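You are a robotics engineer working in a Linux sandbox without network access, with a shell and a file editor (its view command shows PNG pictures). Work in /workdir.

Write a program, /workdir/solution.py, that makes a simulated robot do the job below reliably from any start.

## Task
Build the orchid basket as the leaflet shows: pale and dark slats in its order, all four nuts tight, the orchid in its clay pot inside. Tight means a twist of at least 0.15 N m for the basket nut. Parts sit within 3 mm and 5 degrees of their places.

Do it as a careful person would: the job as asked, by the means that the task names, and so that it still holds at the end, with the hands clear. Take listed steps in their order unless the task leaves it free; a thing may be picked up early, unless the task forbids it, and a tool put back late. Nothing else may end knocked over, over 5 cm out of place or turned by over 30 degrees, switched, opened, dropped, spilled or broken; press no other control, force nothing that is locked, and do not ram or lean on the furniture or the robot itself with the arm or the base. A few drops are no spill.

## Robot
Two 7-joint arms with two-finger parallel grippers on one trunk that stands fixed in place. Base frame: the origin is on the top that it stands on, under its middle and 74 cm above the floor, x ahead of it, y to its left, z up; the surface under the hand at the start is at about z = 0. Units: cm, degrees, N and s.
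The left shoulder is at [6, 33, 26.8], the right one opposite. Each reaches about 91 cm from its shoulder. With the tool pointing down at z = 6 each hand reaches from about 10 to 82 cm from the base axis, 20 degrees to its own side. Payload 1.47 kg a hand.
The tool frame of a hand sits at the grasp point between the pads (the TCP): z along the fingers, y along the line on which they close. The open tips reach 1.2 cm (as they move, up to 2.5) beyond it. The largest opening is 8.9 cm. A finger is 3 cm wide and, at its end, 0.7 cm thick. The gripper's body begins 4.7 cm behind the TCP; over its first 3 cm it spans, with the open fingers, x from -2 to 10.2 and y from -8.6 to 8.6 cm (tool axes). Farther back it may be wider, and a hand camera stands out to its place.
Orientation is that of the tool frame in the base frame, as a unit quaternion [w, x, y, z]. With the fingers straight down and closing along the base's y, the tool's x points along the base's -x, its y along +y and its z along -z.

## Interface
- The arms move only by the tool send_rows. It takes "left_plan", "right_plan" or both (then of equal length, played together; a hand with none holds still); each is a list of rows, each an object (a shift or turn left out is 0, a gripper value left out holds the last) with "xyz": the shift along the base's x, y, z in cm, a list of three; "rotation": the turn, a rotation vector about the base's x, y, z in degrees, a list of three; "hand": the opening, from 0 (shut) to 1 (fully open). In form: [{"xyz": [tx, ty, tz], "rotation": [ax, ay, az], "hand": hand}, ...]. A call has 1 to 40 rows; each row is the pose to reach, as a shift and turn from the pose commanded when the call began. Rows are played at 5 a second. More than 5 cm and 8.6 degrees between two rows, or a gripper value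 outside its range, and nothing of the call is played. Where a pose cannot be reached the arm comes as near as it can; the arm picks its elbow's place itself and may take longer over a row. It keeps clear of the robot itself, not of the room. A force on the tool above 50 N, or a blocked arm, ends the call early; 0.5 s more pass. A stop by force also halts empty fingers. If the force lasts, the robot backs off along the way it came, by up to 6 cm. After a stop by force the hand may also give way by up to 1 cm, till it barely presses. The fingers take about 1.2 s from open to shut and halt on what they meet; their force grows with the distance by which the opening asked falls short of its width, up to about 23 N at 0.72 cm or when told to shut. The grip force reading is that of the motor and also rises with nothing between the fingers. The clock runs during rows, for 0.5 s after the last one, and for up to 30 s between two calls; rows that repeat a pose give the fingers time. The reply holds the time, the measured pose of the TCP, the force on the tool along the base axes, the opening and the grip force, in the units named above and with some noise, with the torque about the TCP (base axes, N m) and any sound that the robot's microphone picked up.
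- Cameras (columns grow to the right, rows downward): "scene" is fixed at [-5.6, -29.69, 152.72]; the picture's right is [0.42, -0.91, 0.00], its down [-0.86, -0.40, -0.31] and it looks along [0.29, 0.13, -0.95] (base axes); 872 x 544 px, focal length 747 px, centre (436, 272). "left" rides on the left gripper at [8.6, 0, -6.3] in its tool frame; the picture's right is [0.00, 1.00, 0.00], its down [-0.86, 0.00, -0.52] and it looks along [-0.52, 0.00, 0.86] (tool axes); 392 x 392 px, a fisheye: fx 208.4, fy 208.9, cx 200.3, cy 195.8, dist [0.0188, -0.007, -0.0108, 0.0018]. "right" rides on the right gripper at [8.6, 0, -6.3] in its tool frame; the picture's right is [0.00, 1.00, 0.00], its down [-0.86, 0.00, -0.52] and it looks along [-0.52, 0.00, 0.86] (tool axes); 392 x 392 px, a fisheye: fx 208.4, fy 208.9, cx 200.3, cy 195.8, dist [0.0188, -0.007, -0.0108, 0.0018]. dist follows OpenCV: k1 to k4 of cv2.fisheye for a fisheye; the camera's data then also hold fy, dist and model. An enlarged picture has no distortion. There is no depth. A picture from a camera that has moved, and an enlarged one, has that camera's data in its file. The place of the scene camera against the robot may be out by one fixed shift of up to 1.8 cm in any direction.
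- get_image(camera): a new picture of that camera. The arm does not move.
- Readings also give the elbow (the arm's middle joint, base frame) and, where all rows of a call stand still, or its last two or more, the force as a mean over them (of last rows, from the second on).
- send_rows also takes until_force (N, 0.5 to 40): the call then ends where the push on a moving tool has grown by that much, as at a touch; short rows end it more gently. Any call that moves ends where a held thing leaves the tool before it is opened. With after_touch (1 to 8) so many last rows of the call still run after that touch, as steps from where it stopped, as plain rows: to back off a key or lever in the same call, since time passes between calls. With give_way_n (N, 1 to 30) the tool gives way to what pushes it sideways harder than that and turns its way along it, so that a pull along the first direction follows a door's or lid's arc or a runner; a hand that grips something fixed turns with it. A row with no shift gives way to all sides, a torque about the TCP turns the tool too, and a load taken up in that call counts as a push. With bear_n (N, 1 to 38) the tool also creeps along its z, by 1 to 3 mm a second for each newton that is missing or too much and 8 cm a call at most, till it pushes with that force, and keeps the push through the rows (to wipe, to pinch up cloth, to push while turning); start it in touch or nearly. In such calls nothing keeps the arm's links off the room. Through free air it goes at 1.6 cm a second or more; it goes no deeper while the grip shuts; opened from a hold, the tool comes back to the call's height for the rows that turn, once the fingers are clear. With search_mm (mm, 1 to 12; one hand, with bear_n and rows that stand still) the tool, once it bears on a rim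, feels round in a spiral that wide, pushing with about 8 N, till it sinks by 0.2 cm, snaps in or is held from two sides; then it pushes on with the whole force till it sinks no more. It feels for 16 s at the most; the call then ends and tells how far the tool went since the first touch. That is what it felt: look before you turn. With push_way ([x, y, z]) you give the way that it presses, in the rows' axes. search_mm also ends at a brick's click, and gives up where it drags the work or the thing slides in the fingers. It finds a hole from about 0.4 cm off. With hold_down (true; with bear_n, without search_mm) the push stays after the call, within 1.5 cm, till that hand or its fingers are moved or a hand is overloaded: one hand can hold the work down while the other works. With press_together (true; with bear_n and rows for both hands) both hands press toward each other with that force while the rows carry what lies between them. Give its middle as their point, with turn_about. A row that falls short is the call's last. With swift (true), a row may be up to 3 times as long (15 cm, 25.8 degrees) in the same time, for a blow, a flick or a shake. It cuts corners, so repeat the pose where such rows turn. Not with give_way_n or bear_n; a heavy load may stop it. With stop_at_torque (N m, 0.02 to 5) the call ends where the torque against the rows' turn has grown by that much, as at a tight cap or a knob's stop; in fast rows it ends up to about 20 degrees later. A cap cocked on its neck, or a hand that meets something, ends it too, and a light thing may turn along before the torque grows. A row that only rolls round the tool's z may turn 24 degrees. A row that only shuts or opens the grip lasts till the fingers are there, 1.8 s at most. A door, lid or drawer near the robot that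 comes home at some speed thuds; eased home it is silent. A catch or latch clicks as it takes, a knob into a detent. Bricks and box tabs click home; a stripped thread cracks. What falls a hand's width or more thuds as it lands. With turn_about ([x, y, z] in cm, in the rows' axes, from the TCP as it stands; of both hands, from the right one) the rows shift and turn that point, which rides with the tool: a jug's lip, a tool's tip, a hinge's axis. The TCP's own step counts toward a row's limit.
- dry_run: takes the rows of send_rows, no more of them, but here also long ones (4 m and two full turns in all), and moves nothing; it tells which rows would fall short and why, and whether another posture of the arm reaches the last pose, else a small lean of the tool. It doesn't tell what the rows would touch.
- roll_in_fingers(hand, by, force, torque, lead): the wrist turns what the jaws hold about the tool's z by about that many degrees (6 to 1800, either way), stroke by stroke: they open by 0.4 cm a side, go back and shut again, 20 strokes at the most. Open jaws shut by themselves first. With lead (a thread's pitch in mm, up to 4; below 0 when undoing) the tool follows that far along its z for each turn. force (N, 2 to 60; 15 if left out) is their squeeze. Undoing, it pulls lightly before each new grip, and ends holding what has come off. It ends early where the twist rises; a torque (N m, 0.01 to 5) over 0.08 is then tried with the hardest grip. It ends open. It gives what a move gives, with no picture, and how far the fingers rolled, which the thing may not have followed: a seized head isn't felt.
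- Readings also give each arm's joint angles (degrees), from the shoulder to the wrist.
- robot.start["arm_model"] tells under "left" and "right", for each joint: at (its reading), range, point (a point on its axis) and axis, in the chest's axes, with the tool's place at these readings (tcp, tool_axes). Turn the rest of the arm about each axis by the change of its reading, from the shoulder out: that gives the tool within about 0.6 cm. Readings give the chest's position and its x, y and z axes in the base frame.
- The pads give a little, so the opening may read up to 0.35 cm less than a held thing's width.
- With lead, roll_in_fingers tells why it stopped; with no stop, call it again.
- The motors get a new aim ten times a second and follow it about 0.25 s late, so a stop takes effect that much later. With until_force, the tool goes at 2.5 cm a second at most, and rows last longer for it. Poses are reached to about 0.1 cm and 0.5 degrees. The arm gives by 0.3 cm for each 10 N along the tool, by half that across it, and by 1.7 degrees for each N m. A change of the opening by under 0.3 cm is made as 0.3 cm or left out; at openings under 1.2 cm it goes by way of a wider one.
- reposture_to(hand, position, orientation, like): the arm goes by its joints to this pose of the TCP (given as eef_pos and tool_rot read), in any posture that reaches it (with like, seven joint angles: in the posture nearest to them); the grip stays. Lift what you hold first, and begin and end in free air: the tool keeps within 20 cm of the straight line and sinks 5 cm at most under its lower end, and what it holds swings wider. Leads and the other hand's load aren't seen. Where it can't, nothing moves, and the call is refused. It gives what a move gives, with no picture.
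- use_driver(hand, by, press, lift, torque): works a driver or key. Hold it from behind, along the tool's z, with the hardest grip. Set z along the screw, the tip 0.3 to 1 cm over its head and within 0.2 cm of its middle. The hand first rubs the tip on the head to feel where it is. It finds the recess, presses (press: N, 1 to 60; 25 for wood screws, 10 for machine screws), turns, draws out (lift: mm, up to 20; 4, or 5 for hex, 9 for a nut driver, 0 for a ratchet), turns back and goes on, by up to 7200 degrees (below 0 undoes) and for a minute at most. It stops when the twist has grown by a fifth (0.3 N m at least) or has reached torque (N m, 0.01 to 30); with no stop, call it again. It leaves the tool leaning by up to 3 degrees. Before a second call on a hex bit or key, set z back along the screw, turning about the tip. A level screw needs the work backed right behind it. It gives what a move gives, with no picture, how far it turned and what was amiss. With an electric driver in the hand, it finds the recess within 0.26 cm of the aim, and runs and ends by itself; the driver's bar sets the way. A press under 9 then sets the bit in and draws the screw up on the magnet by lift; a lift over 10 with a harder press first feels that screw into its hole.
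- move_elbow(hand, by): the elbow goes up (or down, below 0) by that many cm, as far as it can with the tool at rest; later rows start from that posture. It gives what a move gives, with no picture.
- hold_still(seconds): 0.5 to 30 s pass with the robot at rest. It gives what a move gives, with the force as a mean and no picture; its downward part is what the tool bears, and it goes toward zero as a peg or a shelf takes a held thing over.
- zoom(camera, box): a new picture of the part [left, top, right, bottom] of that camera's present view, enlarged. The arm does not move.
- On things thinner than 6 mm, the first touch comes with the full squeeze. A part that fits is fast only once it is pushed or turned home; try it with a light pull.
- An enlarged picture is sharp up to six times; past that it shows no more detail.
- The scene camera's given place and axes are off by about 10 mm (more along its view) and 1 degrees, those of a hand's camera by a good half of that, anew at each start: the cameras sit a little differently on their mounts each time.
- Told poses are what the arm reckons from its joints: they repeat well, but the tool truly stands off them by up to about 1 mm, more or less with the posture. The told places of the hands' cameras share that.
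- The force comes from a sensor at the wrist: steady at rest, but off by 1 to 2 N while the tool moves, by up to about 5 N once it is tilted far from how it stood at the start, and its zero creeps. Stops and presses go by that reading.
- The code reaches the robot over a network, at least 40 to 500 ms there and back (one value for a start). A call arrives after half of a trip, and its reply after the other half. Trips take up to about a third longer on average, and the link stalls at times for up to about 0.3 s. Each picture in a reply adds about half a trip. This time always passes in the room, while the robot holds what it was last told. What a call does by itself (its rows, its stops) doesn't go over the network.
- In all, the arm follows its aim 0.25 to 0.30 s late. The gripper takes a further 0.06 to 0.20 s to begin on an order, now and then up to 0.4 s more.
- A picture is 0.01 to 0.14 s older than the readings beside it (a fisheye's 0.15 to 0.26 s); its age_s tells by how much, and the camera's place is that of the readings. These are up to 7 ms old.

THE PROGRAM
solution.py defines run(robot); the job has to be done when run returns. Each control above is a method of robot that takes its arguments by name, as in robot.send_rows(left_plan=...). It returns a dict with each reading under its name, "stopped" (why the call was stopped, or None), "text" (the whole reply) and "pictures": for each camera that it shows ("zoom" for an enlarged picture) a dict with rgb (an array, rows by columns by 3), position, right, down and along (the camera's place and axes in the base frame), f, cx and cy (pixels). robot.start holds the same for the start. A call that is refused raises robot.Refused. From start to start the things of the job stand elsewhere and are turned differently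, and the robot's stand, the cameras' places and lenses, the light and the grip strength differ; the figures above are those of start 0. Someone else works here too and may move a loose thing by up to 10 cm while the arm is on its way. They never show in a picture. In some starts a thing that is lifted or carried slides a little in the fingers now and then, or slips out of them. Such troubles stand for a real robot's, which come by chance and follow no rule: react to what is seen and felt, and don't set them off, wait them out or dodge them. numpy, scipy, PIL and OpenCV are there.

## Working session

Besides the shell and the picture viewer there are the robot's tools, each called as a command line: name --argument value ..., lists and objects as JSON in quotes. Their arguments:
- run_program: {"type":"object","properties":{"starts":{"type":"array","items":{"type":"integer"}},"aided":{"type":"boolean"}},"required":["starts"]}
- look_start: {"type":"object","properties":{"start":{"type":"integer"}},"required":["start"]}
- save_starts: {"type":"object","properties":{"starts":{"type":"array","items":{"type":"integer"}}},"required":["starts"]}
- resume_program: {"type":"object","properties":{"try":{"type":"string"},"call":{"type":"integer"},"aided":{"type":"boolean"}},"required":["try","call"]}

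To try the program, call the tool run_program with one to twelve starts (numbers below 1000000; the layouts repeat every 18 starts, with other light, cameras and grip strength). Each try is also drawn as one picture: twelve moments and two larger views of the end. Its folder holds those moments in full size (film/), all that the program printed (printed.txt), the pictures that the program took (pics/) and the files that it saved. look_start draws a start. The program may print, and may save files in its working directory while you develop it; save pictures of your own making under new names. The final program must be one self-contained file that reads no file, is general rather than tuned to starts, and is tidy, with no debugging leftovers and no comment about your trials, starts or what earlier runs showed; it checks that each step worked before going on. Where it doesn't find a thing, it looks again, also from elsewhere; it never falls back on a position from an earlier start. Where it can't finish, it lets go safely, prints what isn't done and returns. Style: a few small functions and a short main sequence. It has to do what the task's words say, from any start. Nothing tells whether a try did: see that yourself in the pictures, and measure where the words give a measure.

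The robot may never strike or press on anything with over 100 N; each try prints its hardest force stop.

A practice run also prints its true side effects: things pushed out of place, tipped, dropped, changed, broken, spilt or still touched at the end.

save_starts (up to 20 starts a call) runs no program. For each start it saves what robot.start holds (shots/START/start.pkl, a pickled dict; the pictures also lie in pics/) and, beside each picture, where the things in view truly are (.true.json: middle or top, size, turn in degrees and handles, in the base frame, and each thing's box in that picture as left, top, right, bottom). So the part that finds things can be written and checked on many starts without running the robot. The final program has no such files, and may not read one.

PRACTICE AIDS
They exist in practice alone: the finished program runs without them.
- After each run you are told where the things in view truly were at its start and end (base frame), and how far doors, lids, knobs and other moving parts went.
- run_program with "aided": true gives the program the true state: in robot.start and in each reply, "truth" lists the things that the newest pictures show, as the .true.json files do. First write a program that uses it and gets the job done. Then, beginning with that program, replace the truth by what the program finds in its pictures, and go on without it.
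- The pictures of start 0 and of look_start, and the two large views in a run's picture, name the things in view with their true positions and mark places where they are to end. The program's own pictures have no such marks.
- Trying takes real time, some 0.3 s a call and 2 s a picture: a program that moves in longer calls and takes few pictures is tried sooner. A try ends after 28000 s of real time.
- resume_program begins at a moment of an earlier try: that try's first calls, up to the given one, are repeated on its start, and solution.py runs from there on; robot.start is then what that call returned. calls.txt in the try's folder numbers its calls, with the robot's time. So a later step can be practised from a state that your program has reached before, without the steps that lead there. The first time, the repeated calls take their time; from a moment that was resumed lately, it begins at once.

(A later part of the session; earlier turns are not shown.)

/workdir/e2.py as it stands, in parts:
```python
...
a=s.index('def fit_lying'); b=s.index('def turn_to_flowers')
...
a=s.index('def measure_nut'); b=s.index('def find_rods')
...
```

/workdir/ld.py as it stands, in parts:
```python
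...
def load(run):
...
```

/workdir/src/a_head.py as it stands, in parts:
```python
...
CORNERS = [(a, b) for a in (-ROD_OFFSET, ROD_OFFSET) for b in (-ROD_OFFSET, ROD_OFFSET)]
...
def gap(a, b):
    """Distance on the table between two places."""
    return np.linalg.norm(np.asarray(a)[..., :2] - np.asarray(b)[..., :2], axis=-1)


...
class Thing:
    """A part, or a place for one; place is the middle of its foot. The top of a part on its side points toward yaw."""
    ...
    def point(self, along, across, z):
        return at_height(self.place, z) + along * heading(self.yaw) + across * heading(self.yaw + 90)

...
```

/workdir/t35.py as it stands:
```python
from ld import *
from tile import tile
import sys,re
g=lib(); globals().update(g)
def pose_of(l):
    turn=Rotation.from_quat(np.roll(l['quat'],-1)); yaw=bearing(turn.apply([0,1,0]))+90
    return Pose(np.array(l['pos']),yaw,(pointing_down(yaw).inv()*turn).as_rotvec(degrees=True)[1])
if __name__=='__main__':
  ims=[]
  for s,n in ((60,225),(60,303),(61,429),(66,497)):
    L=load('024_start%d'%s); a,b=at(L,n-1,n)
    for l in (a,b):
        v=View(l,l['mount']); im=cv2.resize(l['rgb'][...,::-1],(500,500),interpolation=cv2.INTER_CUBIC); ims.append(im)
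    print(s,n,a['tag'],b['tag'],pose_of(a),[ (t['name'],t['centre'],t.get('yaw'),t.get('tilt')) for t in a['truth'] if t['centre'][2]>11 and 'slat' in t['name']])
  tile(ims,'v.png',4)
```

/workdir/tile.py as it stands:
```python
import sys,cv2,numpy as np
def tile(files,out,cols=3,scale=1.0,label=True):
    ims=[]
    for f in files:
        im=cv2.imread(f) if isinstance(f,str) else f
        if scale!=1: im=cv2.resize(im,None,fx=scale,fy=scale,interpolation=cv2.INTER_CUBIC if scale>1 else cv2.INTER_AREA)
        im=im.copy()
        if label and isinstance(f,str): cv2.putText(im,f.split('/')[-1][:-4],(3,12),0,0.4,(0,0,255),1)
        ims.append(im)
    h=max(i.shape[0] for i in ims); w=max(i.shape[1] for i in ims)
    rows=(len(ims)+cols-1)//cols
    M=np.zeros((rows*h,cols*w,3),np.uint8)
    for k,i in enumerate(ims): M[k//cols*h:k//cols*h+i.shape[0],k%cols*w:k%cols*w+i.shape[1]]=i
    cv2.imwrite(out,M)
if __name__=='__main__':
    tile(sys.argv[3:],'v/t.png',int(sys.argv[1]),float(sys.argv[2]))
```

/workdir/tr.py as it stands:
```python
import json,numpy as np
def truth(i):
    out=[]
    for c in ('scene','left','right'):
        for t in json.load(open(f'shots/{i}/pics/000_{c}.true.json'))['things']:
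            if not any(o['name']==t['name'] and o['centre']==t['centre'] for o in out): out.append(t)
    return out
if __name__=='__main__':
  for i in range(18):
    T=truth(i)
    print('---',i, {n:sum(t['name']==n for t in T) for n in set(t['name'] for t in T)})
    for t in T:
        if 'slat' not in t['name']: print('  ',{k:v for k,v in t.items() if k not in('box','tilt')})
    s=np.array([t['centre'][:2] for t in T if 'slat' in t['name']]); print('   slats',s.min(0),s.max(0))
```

```bash
cd /workdir && grep "basket follows" runs/02[0-4]_start*/notes.txt | cut -c1-160; python3 - <<'EOF'
from t35 import *
import pickle,glob
from tr import truth
# what moved without the hand
for f in sorted(glob.glob('runs/024_start*/log.pkl')):
    L=pickle.load(open(f,'rb')); B=[(l['n'],t['centre'][:2],t['yaw']) for l in L for t in (l['truth'] or []) if 'floor' in t['name']]
    print(f[14:16],B[0],B[-1],[ (b[0],b[1]) for a,b in zip(B,B[1:]) if gap(a[1],b[1])>.8])
for i in range(18):
    t=[t for t in truth(i) if 'floor' in t['name']][0]; b=Thing('b',np.array(t['centre']),t['yaw'])
    print(i,b.place[:2],b.yaw,np.sort([min(gap(b.point(*c,0),(6,y)) for y in(-33,33)) for c in CORNERS]))
EOF
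```

```text
runs/020_start22/notes.txt:  48 #15    basket follows [ 18.27 -15.52   0.  ] 5.00
runs/020_start22/notes.txt: 539 #233    basket follows [ 24.23 -12.11   0.  ] 0
runs/020_start25/notes.txt: 465 #189    basket follows [31.03 24.33  0.  ] -0.32
runs/021_start36/notes.txt:   0 #0    basket follows [ 36.81 -14.12   0.  ] 0.00 0.90
runs/021_start36/notes.txt:  42 #15    basket follows [ 35.16 -12.3    0.  ] 0.00 0.92
runs/021_start36/notes.txt: 318 #130    basket follows [ 37.39 -12.91   0.  ] 0.00 0.66
runs/021_start36/notes.txt: 401 #164    basket follows [ 34.99 -13.13   0.  ] 0.00 0.48
runs/021_start36/notes.txt: 447 #181    basket follows [ 37.09 -12.87   0.  ] 0.00 0.67
runs/021_start37/notes.txt:  46 #17    basket follows [ 27.72 -17.53   0.  ] 15.00 0.89
runs/021_start40/notes.txt: 317 #142    basket follows [ 19.85 -15.13   0.  ] 30.00 0.62
runs/021_start42/notes.txt: 411 #165    basket follows [ 36.98 -12.81   0.  ] 0.00 0.59
runs/021_start42/notes.txt: 423 #170    basket follows [ 35.93 -13.27   0.  ] 0.00 0.54
runs/021_start42/notes.txt: 496 #196    basket follows [ 37.15 -12.95   0.  ] 0.00 0.63
runs/021_start42/notes.txt: 507 #200    basket follows [ 36.  -13.4   0. ] 0.00 0.59
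runs/021_start43/notes.txt:  24 #10    basket follows [33.12 24.68  0.  ] 15.00 0.74
runs/021_start43/notes.txt: 430 #196    basket follows [32.56 23.71  0.  ] 15.00 0.62
runs/021_start46/notes.txt:  44 #15    basket follows [ 35.14 -19.07   0.  ] 80.00 0.78
runs/021_start46/notes.txt: 321 #135    basket follows [ 35.95 -18.65   0.  ] 80.00 0.52
runs/021_start46/notes.txt: 333 #140    basket follows [ 34.69 -19.69   0.  ] 85.00 0.47
runs/021_start46/notes.txt: 395 #167    basket follows [ 35.74 -18.93   0.  ] 80.00 0.65
runs/021_start46/notes.txt: 451 #188    basket follows [ 34.71 -19.67   0.  ] 85.00 0.47
runs/021_start48/notes.txt: 289 #131    basket follows [ 29.38 -10.5    0.  ] 0.00 0.57
runs/021_start49/notes.txt:  16 #5    basket follows [ 26.37 -11.01   0.  ] 85.00 0.83
runs/021_start49/notes.txt:  51 #18    basket follows [25.82 -9.78  0.  ] 85.00 0.84
runs/021_start49/notes.txt: 420 #172    basket follows [ 27.29 -10.93   0.  ] 85.00 0.65
runs/021_start49/notes.txt: 433 #177    basket follows [ 25.64 -11.74   0.  ] 0.00 0.58
runs/021_start50/notes.txt:   0 #0    basket follows [ 36.56 -13.03   0.  ] 0.00 0.96
runs/021_start50/notes.txt:  55 #20    basket follows [ 35.38 -13.13   0.  ] 0.00 0.95
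runs/021_start50/notes.txt: 292 #132    basket follows [ 37.11 -12.92   0.  ] 0.00 0.67
runs/021_start52/notes.txt:  41 #15    basket follows [ 33.62 -11.4    0.  ] 0.00 0.94
runs/021_start53/notes.txt:  26 #10    basket follows [32.91 22.6   0.  ] 75.00 0.62
runs/021_start53/notes.txt:  30 #12    basket follows [31.4  22.81  0.  ] 75.00 0.88
runs/021_start53/notes.txt: 421 #188    basket follows [33.21 22.65  0.  ] 75.00 0.57
runs/022_start26/notes.txt: 567 #217    basket follows [ 19.84 -12.14   0.  ] 85.00 0.53
runs/022_start26/notes.txt: 670 #256    basket follows [ 18.45 -11.66   0.  ] 85.00 0.85
runs/022_start36/notes.txt:   0 #0    basket follows [ 36.81 -14.12   0.  ] 0.00 0.90
runs/022_start36/notes.txt:  44 #15    basket follows [ 36.23 -13.1    0.  ] 0.00 0.91
runs/022_start40/notes.txt: 150 #60    basket follows [ 38.83 -21.35   0.  ] 15.00 0.54
runs/022_start40/notes.txt: 155 #62    basket follows [ 38.9  -42.29   0.  ] 5.00 0.49
runs/022_start40/notes.txt: 170 #67    basket follows [ 23.35 -63.54   0.  ] 10.00 0.52
runs/022_start40/notes.txt: 175 #69    basket follows [ 38.75 -63.89   0.  ] 10.00 0.52
runs/022_start40/notes.txt: 218 #88    basket follows [ 18.89 -15.63   0.  ] 30.00 0.89
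runs/022_start40/notes.txt: 224 #90    basket follows [33.46  2.59  0.  ] 75.00 0.52
runs/022_start40/notes.txt: 230 #92    basket follows [ 33.46 -18.49   0.  ] 70.00 0.55
runs/022_start40/notes.txt: 236 #95    basket follows [ 19.68 -15.3    0.  ] 30.00 0.61
runs/022_start40/notes.txt: 243 #98    basket follows [ 11.17 -39.82   0.  ] 40.00 0.50
runs/022_start40/notes.txt: 248 #100    basket follows [ 32.5  -39.81   0.  ] 75.00 0.54
runs/022_start40/notes.txt: 253 #102    basket follows [ 33.17 -52.02   0.  ] 70.00 0.50
runs/022_start40/notes.txt: 258 #104    basket follows [ 11.45 -52.12   0.  ] 80.00 0.52
runs/022_start40/notes.txt: 290 #119    basket follows [ 19.31 -16.01   0.  ] 25.00 0.60
runs/022_start40/notes.txt: 296 #121    basket follows [ 33.44 -10.43   0.  ] 75.00 0.47
runs/022_start40/notes.txt: 300 #123    basket follows [ 33.54 -30.15   0.  ] 15.00 0.53
runs/022_start40/notes.txt: 305 #125    basket follows [ 19.03 -15.46   0.  ] 30.00 0.74
runs/022_start40/notes.txt: 310 #127    basket follows [ 14.51 -52.47   0.  ] 85.00 0.53
runs/022_start40/notes.txt: 315 #129    basket follows [ 33.42 -51.53   0.  ] 75.00 0.48
runs/022_start40/notes.txt: 319 #131    basket follows [ 33.58 -58.89   0.  ] 10.00 0.52
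runs/022_start40/notes.txt: 324 #133    basket follows [ 14.57 -59.78   0.  ] 5.00 0.46
runs/022_start42/notes.txt: 128 #48    basket follows [37.35 25.2   0.  ] 50.00 0.46
runs/022_start42/notes.txt: 145 #54    basket follows [ 35.96 -12.89   0.  ] 0.00 0.94
runs/022_start42/notes.txt: 201 #74    basket follows [31.92 31.62  0.  ] 0.00 0.45
runs/022_start42/notes.txt: 208 #77    basket follows [10.39 31.46  0.  ] 85.00 0.49
runs/022_start42/notes.txt: 220 #82    basket follows [ 35.95 -13.04   0.  ] 0.00 0.94
runs/022_start42/notes.txt: 300 #114    basket follows [13.77 29.8   0.  ] 75.00 0.48
runs/022_start42/notes.txt: 311 #119    basket follows [ 35.98 -12.99   0.  ] 0.00 0.94
runs/022_start43/notes.txt:  31 #12    basket follows [31.23 23.29  0.  ] 15.00 0.91
runs/022_start46/notes.txt:  50 #17    basket follows [ 34.97 -18.75   0.  ] 80.00 0.77
runs/022_start49/notes.txt:  17 #5    basket follows [ 26.07 -10.73   0.  ] 85.00 0.84
runs/022_start52/notes.txt:  41 #15    basket follows [ 34.07 -11.45   0.  ] 0.00 0.95
runs/022_start52/notes.txt: 186 #79    basket follows [ 9.08 30.48  0.  ] 60.00 0.47
runs/022_start52/notes.txt: 196 #84    basket follows [ 33.91 -11.47   0.  ] 0.00 0.95
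runs/022_start52/notes.txt: 206 #88    basket follows [ 35.23 -11.79   0.  ] 0.00 0.61
runs/022_start52/notes.txt: 212 #91    basket follows [ 33.91 -11.53   0.  ] 0.00 0.93
runs/022_start52/notes.txt: 279 #120    basket follows [ 35.   -11.45   0.  ] 0.00 0.74
runs/022_start52/notes.txt: 289 #124    basket follows [ 33.86 -11.72   0.  ] 0.00 0.89
runs/022_start52/notes.txt: 410 #173    basket follows [ 35.3  -11.29   0.  ] 0.00 0.66
runs/022_start52/notes.txt: 443 #190    basket follows [ 34.05 -11.17   0.  ] 0.00 0.91
runs/022_start53/notes.txt:  26 #10    basket follows [33.02 22.41  0.  ] 75.00 0.63
runs/022_start53/notes.txt:  31 #12    basket follows [31.7  22.88  0.  ] 75.00 0.90
runs/022_start53/notes.txt: 522 #209    basket follows [33.01 22.49  0.  ] 75.00 0.65
runs/022_start53/notes.txt: 527 #211    basket follows [31.78 22.87  0.  ] 75.00 0.90
runs/023_start36/notes.txt:   0 #0    basket follows [ 36.81 -14.12   0.  ] 0.00 0.90
runs/023_start36/notes.txt:  45 #15    basket follows [ 36.   -13.18   0.  ] 0.00 0.91
runs/023_start43/notes.txt: 733 #302    basket follows [30.5  22.82  0.  ] 15.00 0.64
runs/023_start46/notes.txt:  52 #17    basket follows [ 35.04 -18.69   0.  ] 80.00 0.76
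runs/023_start49/notes.txt:  18 #5    basket follows [ 26.1  -10.76   0.  ] 85.00 0.83
runs/023_start49/notes.txt: 488 #193    basket follows [ 27.26 -11.06   0.  ] 85.00 0.51
runs/023_start53/notes.txt:  28 #10    basket follows [32.97 22.57  0.  ] 75.00 0.62
runs/023_start53/notes.txt:  34 #12    basket follows [31.78 22.87  0.  ] 75.00 0.90
runs/024_start54/notes.txt:  40 #14    basket follows [ 35.35 -12.92   0.  ] 0.00 0.99
runs/024_start54/notes.txt:  52 #18    basket follows [ 36.34 -13.36   0.  ] 0.00 0.92
runs/024_start54/notes.txt:  57 #20    basket follows [ 35.27 -13.39   0.  ] 0.00 0.97
runs/024_start55/notes.txt:  45 #16    basket follows [ 26.92 -16.86   0.  ] 15.00 0.95
runs/024_start56/notes.txt:  49 #16    basket follows [32.42 -9.26  0.  ] 85.00 0.66
runs/024_start58/notes.txt:  48 #15    basket follows [ 18.67 -15.77   0.  ] 30.00 0.85
runs/024_start60/notes.txt:  40 #14    basket follows [ 35.87 -12.29   0.  ] 0.00 0.96
runs/024_start61/notes.txt:  25 #10    basket follows [33.11 24.41  0.  ] 15.00 0.70
runs/024_start62/notes.txt:  41 #14    basket follows [ 18.53 -11.55   0.  ] 85.00 0.83
runs/024_start66/notes.txt:  18 #5    basket follows [27.86 -9.96  0.  ] 0.00 0.87
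runs/024_start67/notes.txt:  17 #5    basket follows [25.4  -9.71  0.  ] 85.00 0.92
runs/024_start67/notes.txt:  67 #25    basket follows [ 25.66 -10.89   0.  ] 85.00 0.89
runs/024_start69/notes.txt:   0 #0    basket follows [ 33.99 -10.34   0.  ] 0.00 0.95
runs/024_start69/notes.txt:  47 #17    basket follows [35.12 -9.69  0.  ] 0.00 0.84
runs/024_start69/notes.txt: 169 #67    basket follows [35.5  -9.72  0.  ] 5.00 0.64
runs/024_start71/notes.txt:  15 #6    basket follows [32.58 23.15  0.  ] 75.00 0.94
runs/024_start71/notes.txt:  26 #10    basket follows [33.67 23.85  0.  ] 75.00 0.75
runs/024_start71/notes.txt:  30 #12    basket follows [32.63 23.83  0.  ] 75.00 0.95
runs/024_start71/notes.txt: 187 #78    basket follows [33.56 22.6   0.  ] 75.00 0.46
54 (5, [36.0, -13.0], -90.0) (815, [36.3, -12.8], -94.0) []
55 (5, [26.9, -17.0], 14.0) (433, [26.9, -17.0], 14.0) []
56 (4, [31.3, -9.7], 83.0) (677, [30.8, -9.9], 83.0) []
57 (6, [39.3, -20.0], 85.0) (513, [39.3, -20.1], 85.0) []
58 (5, [19.0, -15.7], 119.0) (649, [20.0, -24.0], 64.0) [(637, [17.1, -16.3]), (640, [14.6, -19.7]), (643, [18.1, -21.8]), (646, [20.0, -24.0])]
60 (5, [36.0, -13.0], -90.0) (855, [35.5, -13.0], -89.0) []
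61 (6, [31.5, 23.4], 106.0) (861, [30.9, 23.5], 107.0) []
62 (5, [18.5, -11.9], -92.0) (613, [11.5, -17.3], 115.0) [(605, [15.9, -16.5]), (607, [14.7, -15.7]), (609, [19.1, -15.0]), (611, [16.0, -16.6]), (613, [11.5, -17.3])]
66 (5, [28.2, -10.7], -90.0) (810, [27.8, -10.7], -94.0) []
67 (5, [25.9, -10.7], 176.0) (683, [25.8, -10.7], 175.0) []
69 (5, [34.2, -10.0], -89.0) (771, [34.6, -9.7], -93.0) [(672, [34.8, -9.7])]
71 (6, [31.9, 22.9], 165.0) (735, [31.2, 24.0], 162.0) [(641, [31.5, 23.7])]
0 [ 36. -13.] -90.0 [27.78 35.38 38.63 44.41]
1 [ 26.9 -17. ] 14.0 [18.69 24.51 30.48 34.35]
2 [31.3 -9.7] 83.0 [25.95 34.75 36.09 42.86]
3 [ 39.3 -20. ] 85.0 [27.84 33.99 39.3  43.87]
4 [ 19.  -15.7] 119.0 [14.05 20.23 25.91 29.72]
5 [ 36. -13.] -90.0 [27.78 35.38 38.63 44.41]
6 [ 36. -13.] -90.0 [27.78 35.38 38.63 44.41]
7 [31.5 23.4] 106.0 [18.89 27.33 29.69 35.66]
8 [ 18.5 -11.9] -92.0 [16.56 23.58 28.12 32.75]
9 [ 36.2 -11.7] -88.0 [28.7  36.19 39.57 45.29]
10 [ 34.6 -18.6] 171.0 [23.69 31.78 34.42 40.42]
11 [ 35.1 -19.2] 75.0 [23.76 32.64 33.96 40.67]
12 [ 28.2 -10.7] -90.0 [22.98 32.57 32.61 39.95]
13 [ 25.9 -10.7] 176.0 [21.5  30.02 32.08 38.32]
14 [ 36. -13.] -90.0 [27.78 35.38 38.63 44.41]
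15 [ 34.2 -10. ] -89.0 [27.98 36.37 38.33 44.83]
16 [ 34.  -11.4] 1.0 [27.   35.15 37.55 43.78]
17 [31.9 22.9] 165.0 [21.83 23.45 33.76 34.83]
```

```bash
cd /workdir && cat > t43.py <<'EOF'
from t35 import *
import pickle
ims=[]
for s,a,b in ((54,782,791),(69,739,748)):
  C=pickle.load(open(f'runs/024_start{s}/calls.pkl','rb')); L=load('024_start%d'%s)
  for c in C[a:b+10]:
    r=c['r']; side='left'
    if side+'_eef_pos' in r: print(s,c['n'],c['name'],r['t'],r[side+'_eef_pos'],r[side+'_force'],r[side+'_grip_width'],r[side+'_grasp_force'],(r['stopped'] or '')[:90])
  for l in L:
    if a-3<l['n']<=b+3: ims.append(l['rgb'][...,::-1].copy()); print(l['n'],l['tag'],[(t['name'],t['centre'],t['yaw'],t['tilt']) for t in l['truth'] if 'orchid' in t['name']])
tile(ims,'v.png',4,1.2)
EOF
python3 t43.py; grep -h "pick orchid\|pick pot" runs/02[0-4]*/notes.txt | awk '{print $4, $NF=="LOST"}' | sort | uniq -c; grep -h " pick " runs/024*/notes.txt | awk '{print $4, ($NF=="LOST")}' | sort | uniq -c
```

```text
54 783 send_rows 2301.2 [54.43, 18.45, 24.57] [0.4, -0.3, -0.8] 3.69 0.0 
54 784 send_rows 2302.5 [54.51, 18.41, 24.48] [0.2, -0.2, -0.9] 3.69 0.1 
54 785 send_rows 2305.6 [54.55, 18.37, 18.85] [0.2, -0.5, -0.4] 3.69 0.1 
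54 786 send_rows 2307.5 [54.53, 18.37, 18.04] [0.3, -0.1, -0.5] 3.69 0.1 
54 787 send_rows 2309.3 [54.52, 18.38, 18.03] [0.2, 0.0, -0.7] 1.12 12.7 
54 788 send_rows 2310.8 [54.48, 18.39, 24.99] [0.3, -0.3, -1.2] 1.01 0.1 stopped in row 4 (left hand): the held thing left the tool; the commanded pose is now the 
54 789 send_rows 2312.2 [54.5, 18.43, 31.96] [0.5, -0.2, -0.8] 1.01 0.1 
54 791 reposture_to 2319.7 [54.5, 18.06, 31.99] [0.4, -0.2, -0.5] 1.01 0.0 
54 793 send_rows 2324.2 [54.5, 18.06, 31.98] [0.2, -0.1, -0.5] 3.51 0.1 
54 794 reposture_to 2325.3 [54.44, 18.63, 24.96] [0.3, -0.2, -0.7] 3.51 0.0 
54 795 send_rows 2326.8 [54.44, 18.66, 25.5] [0.3, 0.0, -0.6] 3.51 0.1 
54 797 send_rows 2328.7 [54.52, 18.49, 24.56] [0.2, 0.0, -0.7] 3.51 0.1 
54 798 send_rows 2330.0 [54.59, 18.45, 24.47] [0.3, -0.1, -0.8] 3.51 0.0 
54 799 send_rows 2333.1 [54.68, 18.48, 18.86] [0.3, -0.5, -0.7] 3.51 0.0 
54 800 send_rows 2334.8 [54.59, 18.53, 18.06] [0.2, -0.3, -0.4] 3.51 0.1 
54 801 send_rows 2336.6 [54.58, 18.53, 18.05] [0.1, -0.4, -0.3] 1.12 5.0 
781 approach/fetch [('orchid', [53.6, 20.1, 10.5], -62.0, 0)]
790 pick/fetch [('orchid', [53.7, 20.0, 10.5], -62.0, 0)]
792 look_over/approach [('orchid', [53.7, 20.0, 10.5], -62.0, 0)]
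69 740 send_rows 2145.4 [52.33, 20.94, 24.53] [-0.8, 0.4, 0.4] 3.48 0.0 
69 741 send_rows 2147.4 [52.48, 21.05, 24.52] [-0.6, 0.2, 0.6] 3.48 0.0 
69 742 send_rows 2150.4 [52.37, 20.85, 18.86] [-0.2, 0.3, 0.7] 3.48 0.1 
69 743 send_rows 2152.1 [52.44, 20.98, 18.03] [-0.5, 0.3, 0.5] 3.48 0.2 
69 744 send_rows 2153.8 [52.41, 20.98, 18.01] [-0.4, -0.1, 0.5] 1.11 3.7 
69 745 send_rows 2155.1 [52.41, 20.98, 25.1] [-0.2, 0.5, 0.2] 1.0 0.0 stopped in row 4 (left hand): the held thing left the tool; the commanded pose is now the 
69 746 send_rows 2156.4 [52.38, 20.99, 31.98] [-0.4, 0.4, 0.3] 0.97 0.1 
69 748 reposture_to 2164.3 [52.32, 20.6, 31.99] [-0.5, 0.2, 0.5] 0.97 0.1 
69 750 send_rows 2169.1 [52.32, 20.59, 31.99] [-0.4, 0.2, 0.4] 3.48 0.1 
69 751 reposture_to 2170.2 [52.32, 21.19, 24.97] [-0.3, 0.6, 0.1] 3.48 0.1 
69 752 send_rows 2171.6 [52.25, 21.2, 25.53] [-0.1, 0.0, 0.4] 3.48 0.1 
69 754 send_rows 2173.2 [52.4, 20.83, 24.54] [-0.1, 0.3, 0.5] 3.48 0.1 
69 755 send_rows 2176.3 [52.41, 20.93, 18.82] [0.0, 0.3, 0.4] 3.48 0.1 
69 756 send_rows 2177.9 [52.46, 20.89, 18.02] [-0.1, 0.2, 0.8] 3.48 0.0 
69 757 send_rows 2179.6 [52.47, 20.89, 18.04] [-0.9, 0.1, 0.6] 1.11 4.2 
69 758 send_rows 2181.1 [52.44, 20.91, 25.0] [-0.6, 0.3, -0.4] 1.16 4.2 
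737 approach/fetch [('orchid', [52.0, 22.8, 10.5], -80.0, 0)]
747 pick/fetch [('orchid', [52.1, 22.6, 10.5], -80.0, 0)]
749 look_over/approach [('orchid', [52.1, 22.6, 10.5], -80.0, 0)]
     20 orchid 0
      2 orchid 1
     82 pot 0
      1 pot 1
     73 dark 0
      7 dark 1
     41 nut 0
      3 nut 1
      8 orchid 0
      2 orchid 1
    108 pale 0
      2 pale 1
     13 pot 0
```

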